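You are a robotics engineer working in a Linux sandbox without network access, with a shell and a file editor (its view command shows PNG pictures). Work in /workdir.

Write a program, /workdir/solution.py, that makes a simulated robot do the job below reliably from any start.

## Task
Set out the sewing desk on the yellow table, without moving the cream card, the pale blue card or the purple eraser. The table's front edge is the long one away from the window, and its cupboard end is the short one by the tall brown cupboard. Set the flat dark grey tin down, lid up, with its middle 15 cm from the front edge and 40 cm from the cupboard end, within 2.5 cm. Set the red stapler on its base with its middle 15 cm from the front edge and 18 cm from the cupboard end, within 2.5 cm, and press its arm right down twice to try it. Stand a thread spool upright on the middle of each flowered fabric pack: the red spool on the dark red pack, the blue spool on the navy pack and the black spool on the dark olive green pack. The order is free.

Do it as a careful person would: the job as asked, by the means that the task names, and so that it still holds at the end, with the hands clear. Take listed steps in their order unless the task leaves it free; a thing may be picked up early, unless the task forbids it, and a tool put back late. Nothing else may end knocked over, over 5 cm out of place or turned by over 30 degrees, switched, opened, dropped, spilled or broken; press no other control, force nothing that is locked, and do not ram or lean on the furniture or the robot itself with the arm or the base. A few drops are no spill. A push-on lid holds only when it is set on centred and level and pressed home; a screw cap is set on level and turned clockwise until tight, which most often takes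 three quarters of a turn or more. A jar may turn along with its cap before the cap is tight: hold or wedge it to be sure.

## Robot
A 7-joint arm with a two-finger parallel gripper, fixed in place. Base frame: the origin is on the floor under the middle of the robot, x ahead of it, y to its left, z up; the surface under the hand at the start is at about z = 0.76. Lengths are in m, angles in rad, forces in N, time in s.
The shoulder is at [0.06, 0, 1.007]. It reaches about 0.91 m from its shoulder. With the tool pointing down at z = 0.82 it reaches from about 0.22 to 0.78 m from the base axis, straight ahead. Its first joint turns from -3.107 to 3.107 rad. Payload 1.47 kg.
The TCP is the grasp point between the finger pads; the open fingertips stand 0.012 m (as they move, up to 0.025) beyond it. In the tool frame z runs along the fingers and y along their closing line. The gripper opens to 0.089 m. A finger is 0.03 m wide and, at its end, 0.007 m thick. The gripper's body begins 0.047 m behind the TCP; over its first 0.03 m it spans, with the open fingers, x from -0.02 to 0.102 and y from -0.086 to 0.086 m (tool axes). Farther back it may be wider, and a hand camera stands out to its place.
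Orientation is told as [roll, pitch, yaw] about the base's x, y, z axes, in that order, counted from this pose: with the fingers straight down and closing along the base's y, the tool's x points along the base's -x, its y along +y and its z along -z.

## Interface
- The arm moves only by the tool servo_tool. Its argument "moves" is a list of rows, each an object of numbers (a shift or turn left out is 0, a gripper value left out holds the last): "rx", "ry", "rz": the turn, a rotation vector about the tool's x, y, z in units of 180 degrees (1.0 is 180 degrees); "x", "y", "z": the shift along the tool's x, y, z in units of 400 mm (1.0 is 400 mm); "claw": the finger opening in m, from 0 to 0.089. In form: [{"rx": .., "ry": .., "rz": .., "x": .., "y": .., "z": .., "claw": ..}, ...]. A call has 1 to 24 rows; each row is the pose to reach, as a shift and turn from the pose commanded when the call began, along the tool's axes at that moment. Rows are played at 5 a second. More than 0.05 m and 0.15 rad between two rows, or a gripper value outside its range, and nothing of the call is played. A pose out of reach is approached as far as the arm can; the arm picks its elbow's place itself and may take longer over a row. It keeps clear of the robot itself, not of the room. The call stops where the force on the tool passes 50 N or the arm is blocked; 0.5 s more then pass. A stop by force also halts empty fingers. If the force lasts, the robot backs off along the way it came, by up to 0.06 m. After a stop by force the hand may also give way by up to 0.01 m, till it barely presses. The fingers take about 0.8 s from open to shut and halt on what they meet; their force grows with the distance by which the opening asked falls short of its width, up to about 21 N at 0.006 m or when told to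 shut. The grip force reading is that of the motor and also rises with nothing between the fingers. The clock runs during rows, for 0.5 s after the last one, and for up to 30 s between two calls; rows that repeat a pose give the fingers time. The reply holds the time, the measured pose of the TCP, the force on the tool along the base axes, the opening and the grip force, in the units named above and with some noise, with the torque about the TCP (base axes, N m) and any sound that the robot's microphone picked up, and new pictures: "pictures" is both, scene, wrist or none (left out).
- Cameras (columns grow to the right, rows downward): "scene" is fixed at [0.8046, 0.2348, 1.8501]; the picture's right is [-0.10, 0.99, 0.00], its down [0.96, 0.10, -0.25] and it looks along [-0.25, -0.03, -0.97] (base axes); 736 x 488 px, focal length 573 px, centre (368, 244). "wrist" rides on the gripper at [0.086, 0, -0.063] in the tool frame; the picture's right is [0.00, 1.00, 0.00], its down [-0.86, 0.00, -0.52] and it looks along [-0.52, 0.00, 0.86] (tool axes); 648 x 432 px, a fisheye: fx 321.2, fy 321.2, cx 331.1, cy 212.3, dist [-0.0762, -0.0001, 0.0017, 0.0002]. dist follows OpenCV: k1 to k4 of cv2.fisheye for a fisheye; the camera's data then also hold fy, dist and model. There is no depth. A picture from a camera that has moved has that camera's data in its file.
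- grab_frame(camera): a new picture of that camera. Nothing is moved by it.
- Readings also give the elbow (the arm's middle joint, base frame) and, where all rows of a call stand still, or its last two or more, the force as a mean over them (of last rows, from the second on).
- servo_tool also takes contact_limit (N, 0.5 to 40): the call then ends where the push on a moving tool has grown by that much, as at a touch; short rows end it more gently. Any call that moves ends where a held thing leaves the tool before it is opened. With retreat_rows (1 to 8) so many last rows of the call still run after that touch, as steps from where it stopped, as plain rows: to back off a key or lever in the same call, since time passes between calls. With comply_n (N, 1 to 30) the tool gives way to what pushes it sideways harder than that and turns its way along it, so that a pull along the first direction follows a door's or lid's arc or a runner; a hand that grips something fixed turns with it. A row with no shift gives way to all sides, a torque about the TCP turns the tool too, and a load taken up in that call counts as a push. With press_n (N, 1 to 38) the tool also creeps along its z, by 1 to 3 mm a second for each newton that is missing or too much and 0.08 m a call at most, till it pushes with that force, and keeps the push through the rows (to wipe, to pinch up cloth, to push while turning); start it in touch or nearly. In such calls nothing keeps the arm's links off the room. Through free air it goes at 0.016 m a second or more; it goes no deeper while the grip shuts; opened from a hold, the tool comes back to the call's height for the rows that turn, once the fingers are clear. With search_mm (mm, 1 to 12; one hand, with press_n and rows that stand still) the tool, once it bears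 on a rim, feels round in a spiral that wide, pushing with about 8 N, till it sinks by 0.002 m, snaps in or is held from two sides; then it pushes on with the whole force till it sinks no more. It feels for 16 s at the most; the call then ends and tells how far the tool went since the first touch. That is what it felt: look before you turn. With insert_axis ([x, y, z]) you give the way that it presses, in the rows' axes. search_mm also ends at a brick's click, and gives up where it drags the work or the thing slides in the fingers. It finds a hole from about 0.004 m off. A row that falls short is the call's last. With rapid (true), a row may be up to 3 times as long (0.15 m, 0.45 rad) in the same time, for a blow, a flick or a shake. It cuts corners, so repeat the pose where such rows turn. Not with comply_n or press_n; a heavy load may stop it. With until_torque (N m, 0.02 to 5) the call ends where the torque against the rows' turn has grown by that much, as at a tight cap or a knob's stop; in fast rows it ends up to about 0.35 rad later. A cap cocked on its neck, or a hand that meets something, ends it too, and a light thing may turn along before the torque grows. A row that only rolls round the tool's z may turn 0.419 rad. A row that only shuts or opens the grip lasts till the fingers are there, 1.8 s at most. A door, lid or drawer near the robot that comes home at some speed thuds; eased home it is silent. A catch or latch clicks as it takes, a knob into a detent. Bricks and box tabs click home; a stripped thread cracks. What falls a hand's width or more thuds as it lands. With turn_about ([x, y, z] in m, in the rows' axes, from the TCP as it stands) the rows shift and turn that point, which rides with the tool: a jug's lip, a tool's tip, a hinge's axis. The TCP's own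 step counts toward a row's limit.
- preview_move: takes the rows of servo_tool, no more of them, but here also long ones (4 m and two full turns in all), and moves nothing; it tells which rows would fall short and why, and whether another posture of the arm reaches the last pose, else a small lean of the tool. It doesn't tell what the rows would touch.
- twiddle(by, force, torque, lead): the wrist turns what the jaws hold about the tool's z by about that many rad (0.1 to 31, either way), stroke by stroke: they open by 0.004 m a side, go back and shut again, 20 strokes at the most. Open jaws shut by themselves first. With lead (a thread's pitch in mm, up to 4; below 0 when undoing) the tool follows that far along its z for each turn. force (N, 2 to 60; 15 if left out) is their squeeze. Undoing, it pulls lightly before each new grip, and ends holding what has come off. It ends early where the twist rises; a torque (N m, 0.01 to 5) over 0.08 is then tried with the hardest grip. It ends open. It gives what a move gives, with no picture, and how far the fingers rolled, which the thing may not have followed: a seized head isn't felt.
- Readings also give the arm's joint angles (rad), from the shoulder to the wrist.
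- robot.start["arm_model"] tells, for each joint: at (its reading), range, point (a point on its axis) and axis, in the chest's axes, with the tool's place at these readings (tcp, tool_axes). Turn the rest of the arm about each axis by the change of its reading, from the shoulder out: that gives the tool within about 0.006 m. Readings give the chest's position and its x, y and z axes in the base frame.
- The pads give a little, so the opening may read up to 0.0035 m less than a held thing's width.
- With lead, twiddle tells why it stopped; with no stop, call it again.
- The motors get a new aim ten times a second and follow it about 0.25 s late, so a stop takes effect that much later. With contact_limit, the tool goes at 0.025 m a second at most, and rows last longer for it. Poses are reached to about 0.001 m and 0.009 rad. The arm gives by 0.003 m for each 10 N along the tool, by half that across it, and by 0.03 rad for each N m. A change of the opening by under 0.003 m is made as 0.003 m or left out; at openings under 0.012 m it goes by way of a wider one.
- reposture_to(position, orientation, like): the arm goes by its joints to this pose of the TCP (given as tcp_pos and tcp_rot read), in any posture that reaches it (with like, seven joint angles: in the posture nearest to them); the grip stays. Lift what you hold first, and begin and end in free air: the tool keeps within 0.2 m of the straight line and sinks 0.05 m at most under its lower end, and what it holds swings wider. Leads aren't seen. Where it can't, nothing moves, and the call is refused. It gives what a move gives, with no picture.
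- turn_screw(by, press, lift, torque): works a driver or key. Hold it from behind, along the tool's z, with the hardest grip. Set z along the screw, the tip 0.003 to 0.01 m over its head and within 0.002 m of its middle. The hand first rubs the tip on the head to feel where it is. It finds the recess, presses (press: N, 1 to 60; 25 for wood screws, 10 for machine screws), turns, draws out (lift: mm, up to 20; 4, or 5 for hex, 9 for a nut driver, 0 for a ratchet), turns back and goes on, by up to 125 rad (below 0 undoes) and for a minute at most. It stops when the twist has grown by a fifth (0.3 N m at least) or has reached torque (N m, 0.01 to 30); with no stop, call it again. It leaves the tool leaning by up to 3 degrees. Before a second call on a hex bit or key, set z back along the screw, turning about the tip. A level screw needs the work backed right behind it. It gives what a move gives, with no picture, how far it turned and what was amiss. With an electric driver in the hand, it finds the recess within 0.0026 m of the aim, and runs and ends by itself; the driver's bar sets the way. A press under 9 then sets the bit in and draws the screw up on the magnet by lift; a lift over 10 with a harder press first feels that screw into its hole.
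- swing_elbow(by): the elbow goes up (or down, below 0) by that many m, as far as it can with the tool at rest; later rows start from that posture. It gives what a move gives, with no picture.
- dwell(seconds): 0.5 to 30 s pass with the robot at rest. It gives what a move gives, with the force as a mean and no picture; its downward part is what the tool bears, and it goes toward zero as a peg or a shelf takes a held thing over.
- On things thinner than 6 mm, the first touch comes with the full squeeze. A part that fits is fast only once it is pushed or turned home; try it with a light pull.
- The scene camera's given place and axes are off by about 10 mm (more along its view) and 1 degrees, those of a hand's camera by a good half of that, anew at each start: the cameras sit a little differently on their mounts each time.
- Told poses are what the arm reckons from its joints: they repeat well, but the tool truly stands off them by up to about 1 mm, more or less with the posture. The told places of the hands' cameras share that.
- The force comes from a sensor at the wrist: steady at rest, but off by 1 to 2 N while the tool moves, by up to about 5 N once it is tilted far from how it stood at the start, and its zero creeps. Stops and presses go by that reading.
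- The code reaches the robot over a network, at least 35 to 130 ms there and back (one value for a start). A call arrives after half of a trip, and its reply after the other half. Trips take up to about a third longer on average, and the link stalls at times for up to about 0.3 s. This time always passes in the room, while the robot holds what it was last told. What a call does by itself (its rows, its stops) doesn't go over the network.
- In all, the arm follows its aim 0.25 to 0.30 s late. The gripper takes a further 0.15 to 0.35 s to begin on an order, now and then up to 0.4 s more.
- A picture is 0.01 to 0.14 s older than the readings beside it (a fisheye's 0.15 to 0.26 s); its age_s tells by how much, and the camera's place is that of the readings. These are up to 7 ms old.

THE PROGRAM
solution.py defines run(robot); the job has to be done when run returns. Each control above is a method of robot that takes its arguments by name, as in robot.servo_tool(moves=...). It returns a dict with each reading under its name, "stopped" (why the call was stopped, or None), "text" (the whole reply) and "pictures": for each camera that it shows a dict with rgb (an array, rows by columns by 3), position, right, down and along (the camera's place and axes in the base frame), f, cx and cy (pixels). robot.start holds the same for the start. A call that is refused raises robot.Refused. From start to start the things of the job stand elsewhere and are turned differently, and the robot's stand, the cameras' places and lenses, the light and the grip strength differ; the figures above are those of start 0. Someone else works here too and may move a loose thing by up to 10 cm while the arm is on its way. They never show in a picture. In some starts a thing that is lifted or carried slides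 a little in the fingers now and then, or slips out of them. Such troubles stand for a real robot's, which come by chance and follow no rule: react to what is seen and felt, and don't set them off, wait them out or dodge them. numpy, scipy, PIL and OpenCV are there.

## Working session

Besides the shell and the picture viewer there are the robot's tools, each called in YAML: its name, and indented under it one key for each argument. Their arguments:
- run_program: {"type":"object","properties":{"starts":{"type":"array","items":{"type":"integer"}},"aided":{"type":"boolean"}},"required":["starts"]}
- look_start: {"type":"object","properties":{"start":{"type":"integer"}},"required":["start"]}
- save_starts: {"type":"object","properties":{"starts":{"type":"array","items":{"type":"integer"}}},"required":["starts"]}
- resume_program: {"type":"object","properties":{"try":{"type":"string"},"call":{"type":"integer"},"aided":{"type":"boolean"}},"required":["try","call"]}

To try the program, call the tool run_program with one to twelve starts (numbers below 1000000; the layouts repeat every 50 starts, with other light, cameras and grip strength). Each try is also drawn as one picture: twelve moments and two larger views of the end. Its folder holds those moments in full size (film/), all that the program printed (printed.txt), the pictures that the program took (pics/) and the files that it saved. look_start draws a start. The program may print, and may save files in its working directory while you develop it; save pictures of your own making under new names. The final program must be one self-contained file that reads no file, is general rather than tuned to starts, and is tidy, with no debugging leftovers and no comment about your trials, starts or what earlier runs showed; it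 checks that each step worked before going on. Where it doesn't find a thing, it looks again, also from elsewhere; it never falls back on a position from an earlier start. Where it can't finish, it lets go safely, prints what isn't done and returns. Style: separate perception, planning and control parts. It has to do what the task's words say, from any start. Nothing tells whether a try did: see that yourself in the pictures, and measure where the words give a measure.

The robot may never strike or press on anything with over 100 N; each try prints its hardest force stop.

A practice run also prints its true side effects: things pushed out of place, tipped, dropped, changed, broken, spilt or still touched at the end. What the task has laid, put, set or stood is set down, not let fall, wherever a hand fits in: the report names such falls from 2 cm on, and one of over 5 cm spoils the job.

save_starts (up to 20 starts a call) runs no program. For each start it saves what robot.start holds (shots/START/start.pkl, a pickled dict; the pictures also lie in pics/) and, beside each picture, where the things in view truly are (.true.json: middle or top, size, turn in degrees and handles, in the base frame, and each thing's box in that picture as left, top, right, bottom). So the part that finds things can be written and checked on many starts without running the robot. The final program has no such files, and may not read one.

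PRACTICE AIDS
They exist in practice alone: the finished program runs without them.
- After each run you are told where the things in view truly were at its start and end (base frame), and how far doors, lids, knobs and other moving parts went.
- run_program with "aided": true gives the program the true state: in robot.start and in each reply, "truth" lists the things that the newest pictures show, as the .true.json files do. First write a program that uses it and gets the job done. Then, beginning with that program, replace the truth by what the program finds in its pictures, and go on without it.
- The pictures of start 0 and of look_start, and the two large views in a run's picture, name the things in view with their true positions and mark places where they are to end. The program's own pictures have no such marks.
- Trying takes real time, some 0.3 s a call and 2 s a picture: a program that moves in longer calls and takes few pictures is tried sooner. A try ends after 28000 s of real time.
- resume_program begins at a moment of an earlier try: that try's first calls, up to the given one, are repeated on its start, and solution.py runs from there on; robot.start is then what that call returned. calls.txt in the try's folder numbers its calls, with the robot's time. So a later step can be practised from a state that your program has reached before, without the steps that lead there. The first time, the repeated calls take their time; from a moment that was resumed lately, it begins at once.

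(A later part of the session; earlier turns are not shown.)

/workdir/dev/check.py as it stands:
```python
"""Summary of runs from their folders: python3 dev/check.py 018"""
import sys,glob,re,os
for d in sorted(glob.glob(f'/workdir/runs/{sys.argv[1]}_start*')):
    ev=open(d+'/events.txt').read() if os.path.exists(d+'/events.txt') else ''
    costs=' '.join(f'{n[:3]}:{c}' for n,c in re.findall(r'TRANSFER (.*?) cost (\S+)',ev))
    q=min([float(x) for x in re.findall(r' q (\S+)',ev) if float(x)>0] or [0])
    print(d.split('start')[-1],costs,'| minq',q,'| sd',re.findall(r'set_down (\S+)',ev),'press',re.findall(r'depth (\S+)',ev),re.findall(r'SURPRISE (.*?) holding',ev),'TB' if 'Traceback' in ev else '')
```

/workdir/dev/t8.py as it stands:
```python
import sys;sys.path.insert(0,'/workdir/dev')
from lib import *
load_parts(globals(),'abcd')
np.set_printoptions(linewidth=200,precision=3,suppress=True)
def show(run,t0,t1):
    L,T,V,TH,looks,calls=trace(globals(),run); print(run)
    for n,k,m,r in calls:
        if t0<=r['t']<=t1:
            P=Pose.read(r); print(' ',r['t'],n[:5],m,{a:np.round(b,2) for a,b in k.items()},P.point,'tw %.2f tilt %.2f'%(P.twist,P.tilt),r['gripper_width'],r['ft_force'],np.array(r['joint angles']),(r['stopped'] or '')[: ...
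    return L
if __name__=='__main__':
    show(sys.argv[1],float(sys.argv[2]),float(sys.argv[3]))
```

run_program:
  starts: [502,544]
  aided: true

```text
start 502: the program ran to its end; ended at 328 s after 198 calls; force stops 0; side effects: none; picture: runs/021_start502/film.png
truly, at the start (base frame, m): button tin middle [0.457, 0.477, 0.771], turned -55.0 degrees; yellow table top [0.35, 0.52, 0.76], turned -90.0 degrees; stapler middle [0.361, 0.165, 0.776], turned -70.0 degrees; stapler arm middle [0.361, 0.164, 0.801], turned to -0.0 degrees (shut 0.0, open 9.0); thread spool middle [0.486, -0.089, 0.781], turned -2.0 degrees; red fabric pack middle [0.675, -0.035, 0.766], turned -72.0 degrees; thread spool middle [0.505, 0.201, 0.781], turned -162.0 degrees; navy fabric pack middle [0.563, 0.032, 0.773], turned -85.0 degrees; thread spool middle [0.696, 0.395, 0.781], turned 98.0 degrees; olive fabric pack middle [0.715, 0.117, 0.766], turned -68.0 degrees; cream gift card middle [0.254, 0.374, 0.76], turned 126.0 degrees; blue gift card middle [0.24, 0.545, 0.76], turned -13.0 degrees; eraser middle [0.209, 0.027, 0.766], turned 38.0 degrees; pink sewing kit middle [0.677, 0.254, 0.764], turned -90.0 degrees; button tin lid middle [0.457, 0.477, 0.788], turned to -0.0 degrees (shut 0.0, open 110.0); bead mug middle [0.67, 0.56, 0.807], turned -90.0 degrees
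truly, at the end (base frame, m): yellow table top [0.35, 0.52, 0.76], turned -90.0 degrees; stapler middle [0.34, -0.161, 0.776], turned 165.0 degrees; stapler arm middle [0.338, -0.161, 0.801], turned to -0.0 degrees (shut 0.0, open 9.0); thread spool middle [0.675, -0.036, 0.794], turned 28.0 degrees; red fabric pack middle [0.675, -0.035, 0.766], turned -72.0 degrees; thread spool middle [0.562, 0.034, 0.801], turned -178.0 degrees; navy fabric pack middle [0.563, 0.032, 0.773], turned -85.0 degrees; thread spool middle [0.717, 0.117, 0.794], turned 83.0 degrees; olive fabric pack middle [0.715, 0.117, 0.766], turned -68.0 degrees; cream gift card middle [0.254, 0.374, 0.76], turned 126.0 degrees; blue gift card middle [0.24, 0.545, 0.76], turned -13.0 degrees; eraser middle [0.209, 0.027, 0.766], turned 38.0 degrees; button tin lid middle [0.342, 0.059, 0.788], turned to -0.0 degrees (shut 0.0, open 110.0)
truly, parts that move: stapler arm turns from 0 (shut) to 9 (open) degrees: -0 at the start, -0 to 9 on the way, -0 at the end; button tin lid turns from 0 (shut) to 110 (open) degrees: -0 at the start, -0 to 0.7 on the way, -0 at the end; kitchen scale tare button slides from 0 (shut) to 2 (open) mm: -0 at the start, -0 to -0 on the way, -0 at the end
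The sewing desk is set out.

start 544: the program ran to its end; ended at 376 s after 222 calls; force stops 0; side effects: none; picture: runs/021_start544/film.png
truly, at the start (base frame, m): button tin middle [0.398, 0.105, 0.771], turned -55.0 degrees; yellow table top [0.35, 0.27, 0.76], turned -90.0 degrees; stapler middle [0.378, -0.218, 0.776], turned -70.0 degrees; stapler arm middle [0.378, -0.219, 0.801], turned to -0.0 degrees (shut 0.0, open 9.0); thread spool middle [0.469, -0.331, 0.781], turned -119.0 degrees; red fabric pack middle [0.675, -0.285, 0.766], turned -72.0 degrees; thread spool middle [0.562, -0.029, 0.781], turned 102.0 degrees; navy fabric pack middle [0.563, -0.218, 0.773], turned -85.0 degrees; thread spool middle [0.765, 0.149, 0.781], turned -22.0 degrees; olive fabric pack middle [0.715, -0.133, 0.766], turned -68.0 degrees; cream gift card middle [0.246, 0.219, 0.76], turned 67.0 degrees; blue gift card middle [0.34, 0.358, 0.76], turned -54.0 degrees; eraser middle [0.258, -0.358, 0.766], turned -25.0 degrees; dream catcher kit middle [0.559, -0.464, 0.86], turned -90.0 degrees; scratch art kit middle [0.584, -0.468, 0.867], turned -91.0 degrees; colouring kit middle [0.613, -0.434, 0.891], turned -91.0 degrees
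truly, at the end (base frame, m): button tin middle [0.341, -0.187, 0.771], turned -45.0 degrees; yellow table top [0.35, 0.27, 0.76], turned -90.0 degrees; stapler middle [0.341, -0.409, 0.776], turned -90.0 degrees; stapler arm middle [0.341, -0.411, 0.801], turned to -0.0 degrees (shut 0.0, open 9.0); thread spool middle [0.675, -0.286, 0.794], turned -87.0 degrees; red fabric pack middle [0.675, -0.285, 0.766], turned -72.0 degrees; thread spool middle [0.564, -0.216, 0.801], turned 77.0 degrees; navy fabric pack middle [0.563, -0.218, 0.773], turned -85.0 degrees; thread spool middle [0.717, -0.134, 0.794], turned -22.0 degrees; olive fabric pack middle [0.715, -0.133, 0.766], turned -68.0 degrees; cream gift card middle [0.246, 0.219, 0.76], turned 67.0 degrees; blue gift card middle [0.34, 0.358, 0.76], turned -54.0 degrees; eraser middle [0.258, -0.358, 0.766], turned -25.0 degrees; button tin lid middle [0.341, -0.187, 0.788], turned to -0.0 degrees (shut 0.0, open 110.0)
truly, parts that move: stapler arm turns from 0 (shut) to 9 (open) degrees: -0 at the start, -0 to 9 on the way, -0 at the end; button tin lid turns from 0 (shut) to 110 (open) degrees: -0 at the start, -0 to 1.6 on the way, -0 at the end; kitchen scale tare button slides from 0 (shut) to 2 (open) mm: -0 at the start, -0 to -0 on the way, -0 at the end
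Looking again: it slipped out of the fingers
The sewing desk is set out.
```

```bash
cd /workdir; cat runs/021_start502/events.txt | sed -n 1,18p; python3 dev/t8.py 021_start502 140 185 | cut -c1-130; grep -n "press" runs/021_start544/events.txt
```

```text
[31] LOOK pic 9 tinn:267,816,0 star:172,504,0 erar:19,366,0 redk:486,305,-2 olik:526,457,-3 navk:372,372,7 blal:506,735,0 redl:296,251,0 blul:315,541,0
[31] TRANSFER red spool cost 3.3 reh 0.0 tilt 1.00>1.00 twist -1.4 -1.0 goal off 0
[47]   sight red spool pic 9 moved 1.0 q 0.87
[51]   sight red spool pic 11 moved 0.5 q 0.94
[54]   closed 0.0273
[74]   set_down 1.2 push 2.08
[78]   sight red spool pic 14 moved 1.4 q 0.87
[78] TRANSFER stapler cost 0.3 reh 0.0 tilt 0.00>0.00 twist 1.5 0.2 goal off 0
[91]   sight stapler pic 15 moved 1.4 q 0.83
[95]   sight stapler pic 17 moved 0.5 q 0.82
[97]   closed 0.0353
[126]   set_down -0.2 push 2.63
[131]   sight stapler pic 20 moved 3.1 q 0.83
[139]   sight stapler pic 21 moved 1.5 q 0.89
[155]   press depth 14.4
[170]   press depth 14.8
[170] TRANSFER tin cost 0.5 reh 0.0 tilt 0.15>0.15 twist 1.4 0.9 goal off 0
[182]   sight tin pic 23 moved 1.6 q 0.93
021_start502
  141.5 servo 7 {} [ 0.379 -0.174  0.847] tw 1.75 tilt 0.00 0.0 [0.4, 0.3, 0.4] [-0.358 -0.157 -0.143  2.592 -0.033  0.707 -1.794]
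  142.7 servo 3 {} [ 0.379 -0.173  0.845] tw 1.75 tilt 0.00 0.0 [0.1, 0.5, -0.1] [-0.358 -0.152 -0.143  2.594 -0.031  0.7   -1.794
  143.9 servo 3 {} [ 0.379 -0.174  0.844] tw 1.75 tilt 0.00 0.0 [1.0, 0.5, 0.0] [-0.358 -0.147 -0.143  2.595 -0.031  0.693 -1.796]
  145.1 servo 3 {} [ 0.38  -0.174  0.842] tw 1.75 tilt 0.00 0.0 [1.2, -0.2, 1.5] [-0.358 -0.143 -0.143  2.597 -0.03   0.688 -1.796
  146.5 servo 4 {} [ 0.379 -0.174  0.842] tw 1.75 tilt 0.00 0.0 [1.1, -0.2, 1.4] [-0.358 -0.143 -0.143  2.597 -0.03   0.688 -1.796
  151.2 servo 20 {'press_n': np.float64(18.0)} [ 0.382 -0.174  0.827] tw 1.75 tilt 0.00 0.0 [-2.0, 2.1, 19.5] [-0.353 -0.098 -0.14
  153.2 servo 7 {} [ 0.377 -0.172  0.845] tw 1.74 tilt -0.01 0.0 [0.5, 0.0, 0.4] [-0.356 -0.159 -0.143  2.601 -0.044  0.705 -1.773
  154.8 servo 5 {} [ 0.38  -0.174  0.854] tw 1.74 tilt 0.00 0.0 [0.1, 0.4, -0.1] [-0.354 -0.168 -0.147  2.578 -0.033  0.737 -1.784
  156.4 servo 5 {} [ 0.379 -0.174  0.847] tw 1.74 tilt 0.00 0.0 [0.1, 0.4, 0.5] [-0.353 -0.157 -0.148  2.594 -0.031  0.703 -1.787]
  157.6 servo 3 {} [ 0.38  -0.174  0.845] tw 1.74 tilt 0.00 0.0 [0.4, 0.4, 0.4] [-0.353 -0.152 -0.148  2.595 -0.03   0.696 -1.787]
  158.8 servo 3 {} [ 0.38  -0.174  0.843] tw 1.74 tilt 0.00 0.0 [0.6, 0.2, 0.4] [-0.353 -0.147 -0.15   2.595 -0.03   0.689 -1.789]
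  160.1 servo 3 {} [ 0.38  -0.174  0.842] tw 1.74 tilt 0.00 0.0 [1.4, -0.2, 1.8] [-0.353 -0.143 -0.15   2.597 -0.028  0.684 -1.789
  161.5 servo 4 {} [ 0.38  -0.174  0.842] tw 1.74 tilt 0.00 0.0 [1.4, -0.2, 2.2] [-0.353 -0.143 -0.15   2.597 -0.028  0.684 -1.789
  166.1 servo 20 {'press_n': np.float64(18.0)} [ 0.382 -0.175  0.827] tw 1.74 tilt 0.00 0.0 [-0.8, 1.5, 17.4] [-0.347 -0.099 -0.15
  168.1 servo 7 {} [ 0.377 -0.173  0.845] tw 1.75 tilt 0.01 0.0 [-0.1, 0.4, 0.2] [-0.349 -0.154 -0.154  2.592 -0.033  0.716 -1.796
  169.7 servo 5 {} [ 0.379 -0.174  0.853] tw 1.74 tilt -0.00 0.0 [0.5, 0.4, 0.2] [-0.349 -0.175 -0.148  2.59  -0.044  0.721 -1.773
  175.5 servo 9 {} [ 0.345 -0.156  1.14 ] tw 1.74 tilt -0.00 0.0 [0.4, 0.4, 0.6] [-0.354 -0.489 -0.101  2.004 -0.051  1.618 -1.758
  177.7 repos 0 {'position': array([0.27, 0.27, 1.14]), 'orientation': array([ 0.  ,  0.15, -0.96]), 'like': array([ 0.83, -0.47, 
  181.6 servo 15 {} [0.461 0.469 0.833] tw 1.39 tilt 0.15 0.0887 [0.3, 0.5, 0.0] [ 0.798  0.613  0.024  1.593  0.173  0.909 -1.468
  183.6 servo 5 {} [0.46  0.472 0.828] tw 1.38 tilt 0.15 0.0887 [0.4, 0.4, 0.1] [ 0.801  0.621  0.026  1.592  0.173  0.901 -1.464]
15:[146]   press depth 11.8
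16:[161]   press depth 12.0
```

run_program:
  starts: [605,612,628,632,636,639,645,646,647,648,649,626]
  aided: true

```text
start 605: the program ran to its end; ended at 324 s after 190 calls; force stops 0; side effects: none; picture: runs/022_start605/film.png
truly, at the start (base frame, m): button tin middle [0.543, 0.534, 0.771], turned -55.0 degrees; yellow table top [0.4, 0.57, 0.76], turned -90.0 degrees; stapler middle [0.39, 0.144, 0.776], turned -70.0 degrees; stapler arm middle [0.391, 0.143, 0.801], turned to -0.0 degrees (shut 0.0, open 9.0); thread spool middle [0.506, -0.064, 0.781], turned -26.0 degrees; red fabric pack middle [0.725, 0.015, 0.766], turned -72.0 degrees; thread spool middle [0.575, 0.3, 0.781], turned 10.0 degrees; navy fabric pack middle [0.613, 0.082, 0.773], turned -85.0 degrees; thread spool middle [0.755, 0.435, 0.781], turned 158.0 degrees; olive fabric pack middle [0.765, 0.166, 0.766], turned -68.0 degrees; cream gift card middle [0.279, 0.367, 0.76], turned -177.0 degrees; blue gift card middle [0.285, 0.489, 0.76], turned 94.0 degrees; eraser middle [0.432, -0.122, 0.766], turned -7.0 degrees; pink sewing kit middle [0.727, 0.304, 0.764], turned -90.0 degrees; colouring kit middle [0.663, -0.134, 0.891], turned -91.0 degrees; dream catcher kit middle [0.609, -0.164, 0.86], turned -90.0 degrees
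truly, at the end (base frame, m): button tin middle [0.392, 0.11, 0.771], turned -90.0 degrees; yellow table top [0.4, 0.57, 0.76], turned -90.0 degrees; stapler middle [0.375, -0.103, 0.776], turned -120.0 degrees; stapler arm middle [0.374, -0.104, 0.801], turned to -0.0 degrees (shut 0.0, open 9.0); thread spool middle [0.725, 0.016, 0.794], turned -27.0 degrees; red fabric pack middle [0.725, 0.015, 0.766], turned -72.0 degrees; thread spool middle [0.61, 0.084, 0.801], turned -8.0 degrees; navy fabric pack middle [0.613, 0.082, 0.773], turned -85.0 degrees; thread spool middle [0.767, 0.167, 0.794], turned 142.0 degrees; olive fabric pack middle [0.765, 0.166, 0.766], turned -68.0 degrees; cream gift card middle [0.279, 0.367, 0.76], turned -177.0 degrees; blue gift card middle [0.285, 0.489, 0.76], turned 94.0 degrees; eraser middle [0.432, -0.122, 0.766], turned -7.0 degrees; button tin lid middle [0.392, 0.11, 0.789], turned to 0.2 degrees (shut 0.0, open 110.0)
truly, parts that move: stapler arm turns from 0 (shut) to 9 (open) degrees: -0 at the start, -0 to 9 on the way, -0 at the end; button tin lid turns from 0 (shut) to 110 (open) degrees: -0 at the start, -0 to 2 on the way, 0.2 at the end; kitchen scale tare button slides from 0 (shut) to 2 (open) mm: -0 at the start, -0 to -0 on the way, -0 at the end
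The sewing desk is set out.

start 612: the program ran to its end; ended at 335 s after 197 calls; force stops 0; side effects: none; picture: runs/022_start612/film.png
truly, at the start (base frame, m): button tin middle [0.533, 0.358, 0.771], turned -55.0 degrees; yellow table top [0.4, 0.47, 0.76], turned -90.0 degrees; stapler middle [0.43, 0.097, 0.776], turned -70.0 degrees; stapler arm middle [0.43, 0.096, 0.801], turned to -0.0 degrees (shut 0.0, open 9.0); thread spool middle [0.529, -0.139, 0.781], turned -43.0 degrees; red fabric pack middle [0.725, -0.085, 0.766], turned -72.0 degrees; thread spool middle [0.603, 0.209, 0.781], turned 65.0 degrees; navy fabric pack middle [0.613, -0.018, 0.773], turned -85.0 degrees; thread spool middle [0.644, 0.329, 0.781], turned 94.0 degrees; olive fabric pack middle [0.765, 0.067, 0.766], turned -68.0 degrees; cream gift card middle [0.33, 0.352, 0.76], turned -86.0 degrees; blue gift card middle [0.426, 0.61, 0.76], turned -62.0 degrees; eraser middle [0.443, -0.18, 0.766], turned -125.0 degrees; dream catcher kit middle [0.609, -0.264, 0.86], turned -90.0 degrees; scratch art kit middle [0.634, -0.268, 0.867], turned -91.0 degrees; colouring kit middle [0.663, -0.234, 0.891], turned -91.0 degrees
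truly, at the end (base frame, m): button tin middle [0.391, 0.014, 0.771], turned -15.0 degrees; yellow table top [0.4, 0.47, 0.76], turned -90.0 degrees; stapler middle [0.384, -0.218, 0.776], turned -34.0 degrees; stapler arm middle [0.386, -0.219, 0.801], turned to -0.0 degrees (shut 0.0, open 9.0); thread spool middle [0.727, -0.085, 0.794], turned -14.0 degrees; red fabric pack middle [0.725, -0.085, 0.766], turned -72.0 degrees; thread spool middle [0.612, -0.015, 0.801], turned 31.0 degrees; navy fabric pack middle [0.613, -0.018, 0.773], turned -85.0 degrees; thread spool middle [0.765, 0.066, 0.794], turned 79.0 degrees; olive fabric pack middle [0.765, 0.067, 0.766], turned -68.0 degrees; cream gift card middle [0.33, 0.352, 0.76], turned -86.0 degrees; blue gift card middle [0.426, 0.61, 0.76], turned -62.0 degrees; eraser middle [0.443, -0.18, 0.766], turned -125.0 degrees; button tin lid middle [0.391, 0.013, 0.788], turned to -0.0 degrees (shut 0.0, open 110.0)
truly, parts that move: stapler arm turns from 0 (shut) to 9 (open) degrees: -0 at the start, -0 to 9 on the way, -0 at the end; button tin lid turns from 0 (shut) to 110 (open) degrees: -0 at the start, -0 to 1.2 on the way, -0 at the end; kitchen scale tare button slides from 0 (shut) to 2 (open) mm: -0 at the start, -0 to -0 on the way, -0 at the end
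The sewing desk is set out.

start 628: the program ran to its end; ended at 335 s after 187 calls; force stops 0; side effects: none; picture: runs/022_start628/film.png
truly, at the start (base frame, m): button tin middle [0.446, 0.357, 0.771], turned -55.0 degrees; yellow table top [0.45, 0.57, 0.76], turned -90.0 degrees; stapler middle [0.482, 0.174, 0.776], turned -70.0 degrees; stapler arm middle [0.482, 0.173, 0.801], turned to -0.0 degrees (shut 0.0, open 9.0); thread spool middle [0.551, -0.031, 0.781], turned -105.0 degrees; red fabric pack middle [0.775, 0.015, 0.766], turned -72.0 degrees; thread spool middle [0.619, 0.295, 0.781], turned -175.0 degrees; navy fabric pack middle [0.663, 0.082, 0.773], turned -85.0 degrees; thread spool middle [0.701, 0.449, 0.781], turned 74.0 degrees; olive fabric pack middle [0.815, 0.167, 0.766], turned -68.0 degrees; cream gift card middle [0.363, 0.238, 0.76], turned -179.0 degrees; blue gift card middle [0.426, 0.581, 0.76], turned 74.0 degrees; eraser middle [0.317, -0.023, 0.766], turned 86.0 degrees; button tin lid middle [0.446, 0.357, 0.788], turned to -0.0 degrees (shut 0.0, open 110.0); pink sewing kit middle [0.777, 0.304, 0.764], turned -90.0 degrees
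truly, at the end (base frame, m): button tin middle [0.44, 0.109, 0.771], turned -150.0 degrees; yellow table top [0.45, 0.57, 0.76], turned -90.0 degrees; stapler middle [0.441, -0.109, 0.776], turned -165.0 degrees; stapler arm middle [0.44, -0.109, 0.801], turned to -0.0 degrees (shut 0.0, open 9.0); thread spool middle [0.777, 0.016, 0.794], turned -75.0 degrees; red fabric pack middle [0.775, 0.015, 0.766], turned -72.0 degrees; thread spool middle [0.661, 0.084, 0.801], turned 152.0 degrees; navy fabric pack middle [0.663, 0.082, 0.773], turned -85.0 degrees; thread spool middle [0.817, 0.168, 0.794], turned 58.0 degrees; olive fabric pack middle [0.815, 0.167, 0.766], turned -68.0 degrees; cream gift card middle [0.363, 0.238, 0.76], turned -179.0 degrees; blue gift card middle [0.426, 0.581, 0.76], turned 74.0 degrees; eraser middle [0.317, -0.023, 0.766], turned 86.0 degrees; button tin lid middle [0.44, 0.109, 0.788], turned to -0.0 degrees (shut 0.0, open 110.0)
truly, parts that move: stapler arm turns from 0 (shut) to 9 (open) degrees: -0 at the start, -0 to 9 on the way, -0 at the end; button tin lid turns from 0 (shut) to 110 (open) degrees: -0 at the start, -0 to 1 on the way, -0 at the end
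The sewing desk is set out.

start 632: the program ran to its end; ended at 316 s after 190 calls; force stops 0; side effects: none; picture: runs/022_start632/film.png
truly, at the start (base frame, m): button tin middle [0.527, 0.372, 0.771], turned -55.0 degrees; yellow table top [0.4, 0.47, 0.76], turned -90.0 degrees; stapler middle [0.418, 0.119, 0.776], turned -70.0 degrees; stapler arm middle [0.419, 0.118, 0.801], turned to -0.0 degrees (shut 0.0, open 9.0); thread spool middle [0.494, -0.089, 0.781], turned 13.0 degrees; red fabric pack middle [0.725, -0.085, 0.766], turned -72.0 degrees; thread spool middle [0.578, 0.153, 0.781], turned 171.0 degrees; navy fabric pack middle [0.613, -0.018, 0.773], turned -85.0 degrees; thread spool middle [0.771, 0.299, 0.781], turned 1.0 degrees; olive fabric pack middle [0.765, 0.066, 0.766], turned -68.0 degrees; cream gift card middle [0.288, 0.221, 0.76], turned -107.0 degrees; blue gift card middle [0.295, 0.608, 0.76], turned 99.0 degrees; eraser middle [0.282, 0.04, 0.766], turned -122.0 degrees; dream catcher kit middle [0.609, -0.264, 0.86], turned -90.0 degrees; colouring kit middle [0.663, -0.234, 0.891], turned -91.0 degrees; scratch art kit middle [0.634, -0.268, 0.867], turned -91.0 degrees
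truly, at the end (base frame, m): button tin middle [0.392, 0.008, 0.771], turned -165.0 degrees; yellow table top [0.4, 0.47, 0.76], turned -90.0 degrees; stapler middle [0.388, -0.207, 0.776], turned -45.0 degrees; stapler arm middle [0.389, -0.208, 0.801], turned to -0.0 degrees (shut 0.0, open 9.0); thread spool middle [0.726, -0.086, 0.794], turned 74.0 degrees; red fabric pack middle [0.725, -0.085, 0.766], turned -72.0 degrees; thread spool middle [0.611, -0.018, 0.801], turned 153.0 degrees; navy fabric pack middle [0.613, -0.018, 0.773], turned -85.0 degrees; thread spool middle [0.767, 0.067, 0.794], turned -15.0 degrees; olive fabric pack middle [0.765, 0.066, 0.766], turned -68.0 degrees; cream gift card middle [0.288, 0.221, 0.76], turned -107.0 degrees; blue gift card middle [0.295, 0.608, 0.76], turned 99.0 degrees; eraser middle [0.282, 0.04, 0.766], turned -122.0 degrees; button tin lid middle [0.392, 0.008, 0.788], turned to -0.0 degrees (shut 0.0, open 110.0)
truly, parts that move: stapler arm turns from 0 (shut) to 9 (open) degrees: -0 at the start, -0 to 9 on the way, -0 at the end; button tin lid turns from 0 (shut) to 110 (open) degrees: -0 at the start, -0 to 0.9 on the way, -0 at the end; kitchen scale tare button slides from 0 (shut) to 2 (open) mm: -0 at the start, -0 to -0 on the way, -0 at the end
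The sewing desk is set out.

start 636: the program ran to its end; ended at 320 s after 192 calls; force stops 0; side effects: none; picture: runs/022_start636/film.png
truly, at the start (base frame, m): button tin middle [0.543, 0.326, 0.771], turned -55.0 degrees; yellow table top [0.4, 0.52, 0.76], turned -90.0 degrees; stapler middle [0.436, 0.099, 0.776], turned -70.0 degrees; stapler arm middle [0.437, 0.098, 0.801], turned to -0.0 degrees (shut 0.0, open 9.0); thread spool middle [0.489, -0.052, 0.781], turned -56.0 degrees; red fabric pack middle [0.725, -0.035, 0.766], turned -72.0 degrees; thread spool middle [0.547, 0.187, 0.781], turned 143.0 degrees; navy fabric pack middle [0.613, 0.032, 0.773], turned -85.0 degrees; thread spool middle [0.731, 0.396, 0.781], turned 117.0 degrees; olive fabric pack middle [0.765, 0.116, 0.766], turned -68.0 degrees; cream gift card middle [0.286, 0.224, 0.76], turned -90.0 degrees; blue gift card middle [0.33, 0.43, 0.76], turned 25.0 degrees; eraser middle [0.279, -0.222, 0.766], turned -22.0 degrees; button tin lid middle [0.543, 0.326, 0.788], turned to -0.0 degrees (shut 0.0, open 110.0)
truly, at the end (base frame, m): button tin middle [0.389, 0.062, 0.771], turned 0.0 degrees; yellow table top [0.4, 0.52, 0.76], turned -90.0 degrees; stapler middle [0.387, -0.159, 0.776], turned -30.0 degrees; stapler arm middle [0.388, -0.16, 0.801], turned to -0.0 degrees (shut 0.0, open 9.0); thread spool middle [0.725, -0.035, 0.794], turned 21.0 degrees; red fabric pack middle [0.725, -0.035, 0.766], turned -72.0 degrees; thread spool middle [0.614, 0.033, 0.801], turned 123.0 degrees; navy fabric pack middle [0.613, 0.032, 0.773], turned -85.0 degrees; thread spool middle [0.767, 0.117, 0.794], turned 102.0 degrees; olive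 fabric pack middle [0.765, 0.116, 0.766], turned -68.0 degrees; cream gift card middle [0.286, 0.224, 0.76], turned -90.0 degrees; blue gift card middle [0.33, 0.43, 0.76], turned 25.0 degrees; eraser middle [0.279, -0.222, 0.766], turned -22.0 degrees; button tin lid middle [0.389, 0.062, 0.788], turned to -0.0 degrees (shut 0.0, open 110.0)
truly, parts that move: stapler arm turns from 0 (shut) to 9 (open) degrees: -0 at the start, -0 to 9 on the way, -0 at the end; button tin lid turns from 0 (shut) to 110 (open) degrees: -0 at the start, -0 to 1.3 on the way, -0 at the end; kitchen scale tare button slides from 0 (shut) to 2 (open) mm: -0 at the start, -0 to -0 on the way, -0 at the end
The sewing desk is set out.

start 639: the program ran to its end; ended at 385 s after 220 calls; force stops 0; side effects: none; picture: runs/022_start639/film.png
truly, at the start (base frame, m): button tin middle [0.503, 0.455, 0.771], turned -55.0 degrees; yellow table top [0.4, 0.57, 0.76], turned -90.0 degrees; stapler middle [0.442, 0.163, 0.776], turned -70.0 degrees; stapler arm middle [0.443, 0.162, 0.801], turned to -0.0 degrees (shut 0.0, open 9.0); thread spool middle [0.485, 0.005, 0.781], turned 73.0 degrees; red fabric pack middle [0.725, 0.015, 0.766], turned -72.0 degrees; thread spool middle [0.56, 0.293, 0.781], turned -34.0 degrees; navy fabric pack middle [0.613, 0.082, 0.773], turned -85.0 degrees; thread spool middle [0.522, 0.349, 0.781], turned 140.0 degrees; olive fabric pack middle [0.765, 0.166, 0.766], turned -68.0 degrees; cream gift card middle [0.314, 0.441, 0.76], turned -64.0 degrees; blue gift card middle [0.41, 0.599, 0.76], turned 106.0 degrees; eraser middle [0.351, -0.11, 0.766], turned 97.0 degrees
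truly, at the end (base frame, m): button tin middle [0.39, 0.108, 0.771], turned -150.0 degrees; yellow table top [0.4, 0.57, 0.76], turned -90.0 degrees; stapler middle [0.406, -0.111, 0.776], turned -106.0 degrees; stapler arm middle [0.406, -0.113, 0.801], turned to -0.0 degrees (shut 0.0, open 9.0); thread spool middle [0.727, 0.016, 0.794], turned 91.0 degrees; red fabric pack middle [0.725, 0.015, 0.766], turned -72.0 degrees; thread spool middle [0.609, 0.084, 0.801], turned -49.0 degrees; navy fabric pack middle [0.613, 0.082, 0.773], turned -85.0 degrees; thread spool middle [0.765, 0.167, 0.794], turned 80.0 degrees; olive fabric pack middle [0.765, 0.166, 0.766], turned -68.0 degrees; cream gift card middle [0.314, 0.441, 0.76], turned -64.0 degrees; blue gift card middle [0.41, 0.599, 0.76], turned 106.0 degrees; eraser middle [0.351, -0.11, 0.766], turned 97.0 degrees; button tin lid middle [0.39, 0.108, 0.789], turned to 0.0 degrees (shut 0.0, open 110.0)
truly, parts that move: stapler arm turns from 0 (shut) to 9 (open) degrees: -0 at the start, -0 to 9 on the way, -0 at the end; button tin lid turns from 0 (shut) to 110 (open) degrees: -0 at the start, -0 to 1.5 on the way, 0 at the end
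Looking again: the red spool is not where it should be
The sewing desk is set out.

start 645: the program ran to its end; ended at 318 s after 192 calls; force stops 0; side effects: none; picture: runs/022_start645/film.png
truly, at the start (base frame, m): button tin middle [0.52, 0.368, 0.771], turned -55.0 degrees; yellow table top [0.4, 0.52, 0.76], turned -90.0 degrees; stapler middle [0.287, 0.091, 0.776], turned -70.0 degrees; stapler arm middle [0.288, 0.09, 0.801], turned to -0.0 degrees (shut 0.0, open 9.0); thread spool middle [0.5, -0.06, 0.781], turned -90.0 degrees; red fabric pack middle [0.725, -0.035, 0.766], turned -72.0 degrees; thread spool middle [0.6, 0.2, 0.781], turned -90.0 degrees; navy fabric pack middle [0.613, 0.032, 0.773], turned -85.0 degrees; thread spool middle [0.554, 0.252, 0.781], turned 23.0 degrees; olive fabric pack middle [0.765, 0.116, 0.766], turned -68.0 degrees; cream gift card middle [0.355, 0.26, 0.76], turned 77.0 degrees; blue gift card middle [0.388, 0.618, 0.76], turned 151.0 degrees; eraser middle [0.35, -0.228, 0.766], turned 97.0 degrees; dream catcher kit middle [0.609, -0.214, 0.86], turned -90.0 degrees; scratch art kit middle [0.634, -0.218, 0.867], turned -91.0 degrees; colouring kit middle [0.663, -0.184, 0.891], turned -91.0 degrees
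truly, at the end (base frame, m): yellow table top [0.4, 0.52, 0.76], turned -90.0 degrees; stapler middle [0.391, -0.159, 0.776], turned -45.0 degrees; stapler arm middle [0.392, -0.16, 0.801], turned to -0.0 degrees (shut 0.0, open 9.0); thread spool middle [0.728, -0.036, 0.794], turned -33.0 degrees; red fabric pack middle [0.725, -0.035, 0.766], turned -72.0 degrees; thread spool middle [0.613, 0.033, 0.801], turned -108.0 degrees; navy fabric pack middle [0.613, 0.032, 0.773], turned -85.0 degrees; thread spool middle [0.767, 0.117, 0.794], turned 8.0 degrees; olive fabric pack middle [0.765, 0.116, 0.766], turned -68.0 degrees; cream gift card middle [0.355, 0.26, 0.76], turned 77.0 degrees; blue gift card middle [0.388, 0.618, 0.76], turned 151.0 degrees; eraser middle [0.35, -0.228, 0.766], turned 97.0 degrees; button tin lid middle [0.392, 0.058, 0.788], turned to -0.0 degrees (shut 0.0, open 110.0)
truly, parts that move: stapler arm turns from 0 (shut) to 9 (open) degrees: -0 at the start, -0 to 9 on the way, -0 at the end; button tin lid turns from 0 (shut) to 110 (open) degrees: -0 at the start, -0 to 1.6 on the way, -0 at the end
The sewing desk is set out.

start 646: the program ran to its end; ended at 392 s after 227 calls; force stops 0; side effects: none; picture: runs/022_start646/film.png
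truly, at the start (base frame, m): button tin middle [0.567, 0.344, 0.771], turned -55.0 degrees; yellow table top [0.45, 0.47, 0.76], turned -90.0 degrees; stapler middle [0.413, -0.028, 0.776], turned -70.0 degrees; stapler arm middle [0.413, -0.029, 0.801], turned to -0.0 degrees (shut 0.0, open 9.0); thread spool middle [0.54, -0.026, 0.781], turned 76.0 degrees; red fabric pack middle [0.775, -0.085, 0.766], turned -72.0 degrees; thread spool middle [0.65, 0.15, 0.781], turned -90.0 degrees; navy fabric pack middle [0.663, -0.018, 0.773], turned -85.0 degrees; thread spool middle [0.653, 0.207, 0.781], turned 2.0 degrees; olive fabric pack middle [0.815, 0.066, 0.766], turned -68.0 degrees; cream gift card middle [0.336, 0.266, 0.76], turned -87.0 degrees; blue gift card middle [0.405, 0.5, 0.76], turned -122.0 degrees; eraser middle [0.322, -0.06, 0.766], turned 17.0 degrees; dream catcher kit middle [0.659, -0.264, 0.86], turned -90.0 degrees; scratch art kit middle [0.684, -0.268, 0.867], turned -91.0 degrees; colouring kit middle [0.713, -0.234, 0.891], turned -91.0 degrees
truly, at the end (base frame, m): button tin middle [0.439, 0.012, 0.771], turned -15.0 degrees; yellow table top [0.45, 0.47, 0.76], turned -90.0 degrees; stapler middle [0.44, -0.211, 0.776], turned -30.0 degrees; stapler arm middle [0.441, -0.212, 0.801], turned to -0.0 degrees (shut 0.0, open 9.0); thread spool middle [0.775, -0.086, 0.794], turned 16.0 degrees; red fabric pack middle [0.775, -0.085, 0.766], turned -72.0 degrees; thread spool middle [0.663, -0.017, 0.801], turned -108.0 degrees; navy fabric pack middle [0.663, -0.018, 0.773], turned -85.0 degrees; thread spool middle [0.815, 0.065, 0.794], turned -16.0 degrees; olive fabric pack middle [0.815, 0.066, 0.766], turned -68.0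 degrees; cream gift card middle [0.336, 0.266, 0.76], turned -87.0 degrees; blue gift card middle [0.405, 0.5, 0.76], turned -122.0 degrees; eraser middle [0.322, -0.06, 0.766], turned 17.0 degrees; button tin lid middle [0.439, 0.012, 0.788], turned to -0.0 degrees (shut 0.0, open 110.0)
truly, parts that move: stapler arm turns from 0 (shut) to 9 (open) degrees: -0 at the start, -0 to 9 on the way, -0 at the end; button tin lid turns from 0 (shut) to 110 (open) degrees: -0 at the start, -0 to 1.3 on the way, -0 at the end; kitchen scale tare button slides from 0 (shut) to 2 (open) mm: -0 at the start, -0 to -0 on the way, -0 at the end
Looking again: the black spool is not where it should be
The sewing desk is set out.

start 647: the program ran to its end; ended at 333 s after 196 calls; force stops 0; side effects: none; picture: runs/022_start647/film.png
truly, at the start (base frame, m): button tin middle [0.385, 0.179, 0.771], turned -55.0 degrees; yellow table top [0.45, 0.47, 0.76], turned -90.0 degrees; stapler middle [0.577, 0.32, 0.776], turned -70.0 degrees; stapler arm middle [0.577, 0.319, 0.801], turned to -0.0 degrees (shut 0.0, open 9.0); thread spool middle [0.593, -0.143, 0.781], turned 82.0 degrees; red fabric pack middle [0.775, -0.085, 0.766], turned -72.0 degrees; thread spool middle [0.617, 0.162, 0.781], turned 107.0 degrees; navy fabric pack middle [0.663, -0.018, 0.773], turned -85.0 degrees; thread spool middle [0.706, 0.32, 0.781], turned 33.0 degrees; olive fabric pack middle [0.815, 0.067, 0.766], turned -68.0 degrees; cream gift card middle [0.404, 0.331, 0.76], turned 6.0 degrees; blue gift card middle [0.477, 0.694, 0.76], turned 146.0 degrees; eraser middle [0.522, -0.263, 0.766], turned -4.0 degrees; dream catcher kit middle [0.659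, -0.264, 0.86], turned -90.0 degrees; scratch art kit middle [0.684, -0.268, 0.867], turned -91.0 degrees; colouring kit middle [0.713, -0.234, 0.891], turned -91.0 degrees
truly, at the end (base frame, m): yellow table top [0.45, 0.47, 0.76], turned -90.0 degrees; stapler middle [0.438, -0.212, 0.776], turned -150.0 degrees; stapler arm middle [0.437, -0.212, 0.801], turned to -0.0 degrees (shut 0.0, open 9.0); thread spool middle [0.774, -0.084, 0.794], turned 96.0 degrees; red fabric pack middle [0.775, -0.085, 0.766], turned -72.0 degrees; thread spool middle [0.663, -0.016, 0.801], turned 86.0 degrees; navy fabric pack middle [0.663, -0.018, 0.773], turned -85.0 degrees; thread spool middle [0.815, 0.066, 0.794], turned 19.0 degrees; olive fabric pack middle [0.815, 0.067, 0.766], turned -68.0 degrees; cream gift card middle [0.404, 0.331, 0.76], turned 6.0 degrees; blue gift card middle [0.477, 0.694, 0.76], turned 146.0 degrees; eraser middle [0.522, -0.263, 0.766], turned -4.0 degrees; button tin lid middle [0.438, 0.012, 0.788], turned to 0.0 degrees (shut 0.0, open 110.0)
truly, parts that move: stapler arm turns from 0 (shut) to 9 (open) degrees: -0 at the start, -0 to 9 on the way, -0 at the end; button tin lid turns from 0 (shut) to 110 (open) degrees: -0 at the start, -0 to 0.9 on the way, 0 at the end; kitchen scale tare button slides from 0 (shut) to 2 (open) mm: -0 at the start, -0 to -0 on the way, -0 at the end
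The sewing desk is set out.

start 648: the program ran to its end; ended at 327 s after 195 calls; force stops 0; side effects: none; picture: runs/022_start648/film.png
truly, at the start (base frame, m): button tin middle [0.547, 0.433, 0.771], turned -55.0 degrees; yellow table top [0.4, 0.47, 0.76], turned -90.0 degrees; stapler middle [0.324, 0.344, 0.776], turned -70.0 degrees; stapler arm middle [0.325, 0.343, 0.801], turned to -0.0 degrees (shut 0.0, open 9.0); thread spool middle [0.497, -0.022, 0.781], turned 173.0 degrees; red fabric pack middle [0.725, -0.085, 0.766], turned -72.0 degrees; thread spool middle [0.597, 0.175, 0.781], turned -121.0 degrees; navy fabric pack middle [0.613, -0.018, 0.773], turned -85.0 degrees; thread spool middle [0.616, 0.239, 0.781], turned -41.0 degrees; olive fabric pack middle [0.765, 0.066, 0.766], turned -68.0 degrees; cream gift card middle [0.325, 0.217, 0.76], turned -3.0 degrees; blue gift card middle [0.309, 0.529, 0.76], turned 97.0 degrees; eraser middle [0.417, -0.189, 0.766], turned 88.0 degrees; button tin lid middle [0.547, 0.433, 0.788], turned to -0.0 degrees (shut 0.0, open 110.0); pink sewing kit middle [0.727, 0.204, 0.764], turned -90.0 degrees; weighing bowl middle [0.585, 0.58, 0.783], turned -90.0 degrees
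truly, at the end (base frame, m): button tin middle [0.39, 0.006, 0.771], turned -165.0 degrees; yellow table top [0.4, 0.47, 0.76], turned -90.0 degrees; stapler middle [0.373, -0.211, 0.776], turned -93.0 degrees; stapler arm middle [0.373, -0.212, 0.801], turned to -0.0 degrees (shut 0.0, open 9.0); thread spool middle [0.725, -0.087, 0.794], turned 112.0 degrees; red fabric pack middle [0.725, -0.085, 0.766], turned -72.0 degrees; thread spool middle [0.613, -0.017, 0.801], turned -136.0 degrees; navy fabric pack middle [0.613, -0.018, 0.773], turned -85.0 degrees; thread spool middle [0.765, 0.066, 0.794], turned 4.0 degrees; olive fabric pack middle [0.765, 0.066, 0.766], turned -68.0 degrees; cream gift card middle [0.325, 0.217, 0.76], turned -3.0 degrees; blue gift card middle [0.309, 0.529, 0.76], turned 97.0 degrees; eraser middle [0.417, -0.189, 0.766], turned 88.0 degrees; button tin lid middle [0.39, 0.007, 0.788], turned to -0.0 degrees (shut 0.0, open 110.0)
truly, parts that move: stapler arm turns from 0 (shut) to 9 (open) degrees: -0 at the start, -0 to 9 on the way, -0 at the end; button tin lid turns from 0 (shut) to 110 (open) degrees: -0 at the start, -0 to 0.7 on the way, -0 at the end
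The sewing desk is set out.

start 649: the program ran to its end; ended at 345 s after 198 calls; force stops 0; side effects: none; picture: runs/022_start649/film.png
truly, at the start (base frame, m): button tin middle [0.464, 0.384, 0.771], turned -55.0 degrees; yellow table top [0.4, 0.57, 0.76], turned -90.0 degrees; stapler middle [0.447, 0.174, 0.776], turned -70.0 degrees; stapler arm middle [0.448, 0.173, 0.801], turned to -0.0 degrees (shut 0.0, open 9.0); thread spool middle [0.542, -0.045, 0.781], turned -89.0 degrees; red fabric pack middle [0.725, 0.015, 0.766], turned -72.0 degrees; thread spool middle [0.582, 0.254, 0.781], turned 166.0 degrees; navy fabric pack middle [0.613, 0.082, 0.773], turned -85.0 degrees; thread spool middle [0.73, 0.429, 0.781], turned -157.0 degrees; olive fabric pack middle [0.765, 0.166, 0.766], turned -68.0 degrees; cream gift card middle [0.314, 0.38, 0.76], turned -89.0 degrees; blue gift card middle [0.39, 0.651, 0.76], turned -124.0 degrees; eraser middle [0.402, -0.018, 0.766], turned -74.0 degrees; dream catcher kit middle [0.609, -0.164, 0.86], turned -90.0 degrees; scratch art kit middle [0.634, -0.168, 0.867], turned -91.0 degrees; colouring kit middle [0.663, -0.134, 0.891], turned -91.0 degrees
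truly, at the end (base frame, m): button tin middle [0.391, 0.107, 0.771], turned -150.0 degrees; yellow table top [0.4, 0.57, 0.76], turned -90.0 degrees; stapler middle [0.389, -0.111, 0.776], turned 180.0 degrees; stapler arm middle [0.387, -0.111, 0.801], turned to -0.0 degrees (shut 0.0, open 9.0); thread spool middle [0.725, 0.015, 0.794], turned -59.0 degrees; red fabric pack middle [0.725, 0.015, 0.766], turned -72.0 degrees; thread spool middle [0.611, 0.083, 0.801], turned 170.0 degrees; navy fabric pack middle [0.613, 0.082, 0.773], turned -85.0 degrees; thread spool middle [0.768, 0.166, 0.794], turned -172.0 degrees; olive fabric pack middle [0.765, 0.166, 0.766], turned -68.0 degrees; cream gift card middle [0.314, 0.38, 0.76], turned -89.0 degrees; blue gift card middle [0.39, 0.651, 0.76], turned -124.0 degrees; eraser middle [0.402, -0.018, 0.766], turned -74.0 degrees; button tin lid middle [0.391, 0.107, 0.788], turned to -0.0 degrees (shut 0.0, open 110.0)
truly, parts that move: stapler arm turns from 0 (shut) to 9 (open) degrees: -0 at the start, -0 to 9 on the way, -0 at the end; button tin lid turns from 0 (shut) to 110 (open) degrees: -0 at the start, -0 to 0.8 on the way, -0 at the end; kitchen scale tare button slides from 0 (shut) to 2 (open) mm: -0 at the start, -0 to -0 on the way, -0 at the end
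The sewing desk is set out.

start 626: the program ran to its end; ended at 385 s after 217 calls; force stops 0; side effects: none; picture: runs/022_start626/film.png
truly, at the start (base frame, m): button tin middle [0.512, 0.255, 0.771], turned -55.0 degrees; yellow table top [0.4, 0.57, 0.76], turned -90.0 degrees; stapler middle [0.377, 0.23, 0.776], turned -70.0 degrees; stapler arm middle [0.378, 0.229, 0.801], turned to -0.0 degrees (shut 0.0, open 9.0); thread spool middle [0.487, 0.03, 0.781], turned 98.0 degrees; red fabric pack middle [0.725, 0.015, 0.766], turned -72.0 degrees; thread spool middle [0.604, 0.32, 0.781], turned 99.0 degrees; navy fabric pack middle [0.613, 0.082, 0.773], turned -85.0 degrees; thread spool middle [0.611, 0.417, 0.781], turned 13.0 degrees; olive fabric pack middle [0.765, 0.166, 0.766], turned -68.0 degrees; cream gift card middle [0.303, 0.369, 0.76], turned -12.0 degrees; blue gift card middle [0.418, 0.616, 0.76], turned -141.0 degrees; eraser middle [0.38, -0.104, 0.766], turned -107.0 degrees; dream catcher kit middle [0.609, -0.164, 0.86], turned -90.0 degrees; colouring kit middle [0.663, -0.134, 0.891], turned -91.0 degrees; scratch art kit middle [0.634, -0.168, 0.867], turned -91.0 degrees
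truly, at the end (base frame, m): button tin middle [0.389, 0.112, 0.771], turned 0.0 degrees; yellow table top [0.4, 0.57, 0.76], turned -90.0 degrees; stapler middle [0.409, -0.119, 0.776], turned -107.0 degrees; stapler arm middle [0.409, -0.12, 0.801], turned to -0.0 degrees (shut 0.0, open 9.0); thread spool middle [0.725, 0.013, 0.794], turned 83.0 degrees; red fabric pack middle [0.725, 0.015, 0.766], turned -72.0 degrees; thread spool middle [0.612, 0.082, 0.801], turned 65.0 degrees; navy fabric pack middle [0.613, 0.082, 0.773], turned -85.0 degrees; thread spool middle [0.766, 0.165, 0.794], turned -2.0 degrees; olive fabric pack middle [0.765, 0.166, 0.766], turned -68.0 degrees; cream gift card middle [0.303, 0.369, 0.76], turned -12.0 degrees; blue gift card middle [0.418, 0.616, 0.76], turned -141.0 degrees; eraser middle [0.38, -0.104, 0.766], turned -107.0 degrees; weighing bowl middle [0.585, 0.68, 0.783], turned -90.0 degrees; bead mug middle [0.72, 0.61, 0.807], turned -90.0 degrees
truly, parts that move: stapler arm turns from 0 (shut) to 9 (open) degrees: -0 at the start, -0 to 9 on the way, -0 at the end; button tin lid turns from 0 (shut) to 110 (open) degrees: -0 at the start, -0 to 8.6 on the way, -0 at the end
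The sewing desk is set out.
```

```bash
cd /workdir; python3 dev/check.py 022 | cut -c1-220; cat runs/022_start626/events.txt | cut -c1-170 | sed -n 7,32p
```

```text
605 red:2.4 sta:2.4 bla:1.0 blu:0.1 tin:11.9 | minq 0.8 | sd ['-0.4', '0.3', '1.5', '8.7', '1.6'] press ['14.1', '14.2'] [] 
612 red:3.6 sta:0.9 tin:0.3 bla:0.5 blu:0.1 | minq 0.59 | sd ['1.2', '0.2', '-0.1', '0.9', '1.4'] press ['11.8', '11.9'] [] 
626 red:3.1 sta:5.5 tin:0.3 bla:0.4 blu:0.0 | minq 0.77 | sd ['2.3', '0.2', '16.0', '3.8', '9.9'] press ['12.4', '12.3', '0.2'] [] 
628 red:2.3 sta:0.3 tin:0.3 bla:0.6 blu:0.1 | minq 0.75 | sd ['-1.0', '4.8', '0.1', '4.6', '9.6'] press ['12.5', '12.5'] [] 
632 red:3.9 sta:0.4 tin:0.3 bla:0.7 blu:0.1 | minq 0.51 | sd ['0.9', '-0.1', '0.2', '3.2', '12.3'] press ['11.6', '12.0'] [] 
636 red:4.0 sta:0.4 tin:0.3 bla:0.6 blu:0.1 | minq 0.61 | sd ['2.8', '-0.3', '0.4', '3.0', '2.4'] press ['11.9', '11.8'] [] 
639 red:1.8 red:2.0 sta:1.6 tin:0.3 bla:0.5 blu:0.0 | minq 0.56 | sd ['-0.9', '0.4', '0.6', '2.4', '5.4'] press ['14.5', '14.4'] ['the red spool is not where it should be'] 
645 red:4.1 sta:0.5 tin:0.3 bla:0.7 blu:0.1 | minq 0.31 | sd ['1.4', '-0.4', '0.8', '2.7', '3.0'] press ['12.3', '12.4'] [] 
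646 red:2.6 sta:0.2 tin:0.3 bla:0.5 bla:0.4 blu:0.0 | minq 0.67 | sd ['-0.6', '0.1', '0.5', '2.6', '-0.2'] press ['12.0', '12.2'] ['the black spool is not where it should be'] 
647 red:2.7 sta:0.3 tin:0.3 bla:0.4 blu:0.0 | minq 0.58 | sd ['-0.2', '-0.1', '0.4', '3.2', '3.1'] press ['11.8', '11.9'] [] 
648 sta:2.4 tin:0.5 bla:1.7 blu:0.1 red:7.9 | minq 0.77 | sd ['0.0', '0.8', '3.1', '1.3', '1.4'] press ['13.9', '14.2'] [] 
649 red:5.4 sta:0.4 tin:0.3 bla:0.8 blu:0.1 | minq 0.67 | sd ['0.3', '0.5', '0.2', '3.0', '2.5'] press ['14.3', '14.4'] [] 
[83]   sight red spool pic 14 moved 2.2 q 0.87
[83] TRANSFER stapler cost 5.5 reh 0.0 tilt 0.00>0.00 twist 1.4 1.6 goal off 21
[97]   sight stapler pic 15 moved 0.5 q 0.83
[101]   sight stapler pic 17 moved 0.5 q 0.83
[104]   closed 0.0353
[129]   set_down 0.2 push 2.45
[135]   sight stapler pic 20 moved 0.0 q 0.78
[142]   sight stapler pic 21 moved 0.0 q 0.77
[158]   press depth 12.4
[173]   press depth 12.3
[173] TRANSFER tin cost 0.3 reh 0.0 tilt 0.00>0.00 twist -1.4 -0.3 goal off 0
[187]   sight tin pic 23 moved 1.3 q 0.91
[192]   sight tin pic 25 moved 1.6 q 0.93
[194]   closed 0.0703
[204]    call 109 stop: stopped in row 1: the force on the tool changed by as much as was asked; the commanded pos z=0.798
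[212]   set_down 16.0 push 2.15
[216]   sight tin pic 28 moved 0.7 q 0.81
[223]   sight tin pic 29 moved 1.1 q 0.89
[240]   press depth 0.2
[240] TRANSFER black spool cost 0.4 reh 0.0 tilt 0.40>0.40 twist 0.2 0.3 goal off 0
[249]   sight black spool pic 31 moved 0.5 q 0.91
[253]   sight black spool pic 33 moved 0.7 q 0.93
[256]   closed 0.0274
[274]   set_down 3.8 push 2.54
[279]   sight black spool pic 36 moved 2.1 q 0.86
[279] TRANSFER blue spool cost 0.0 reh 0.0 tilt 0.00>0.00 twist -0.2 -0.4 goal off 0
```

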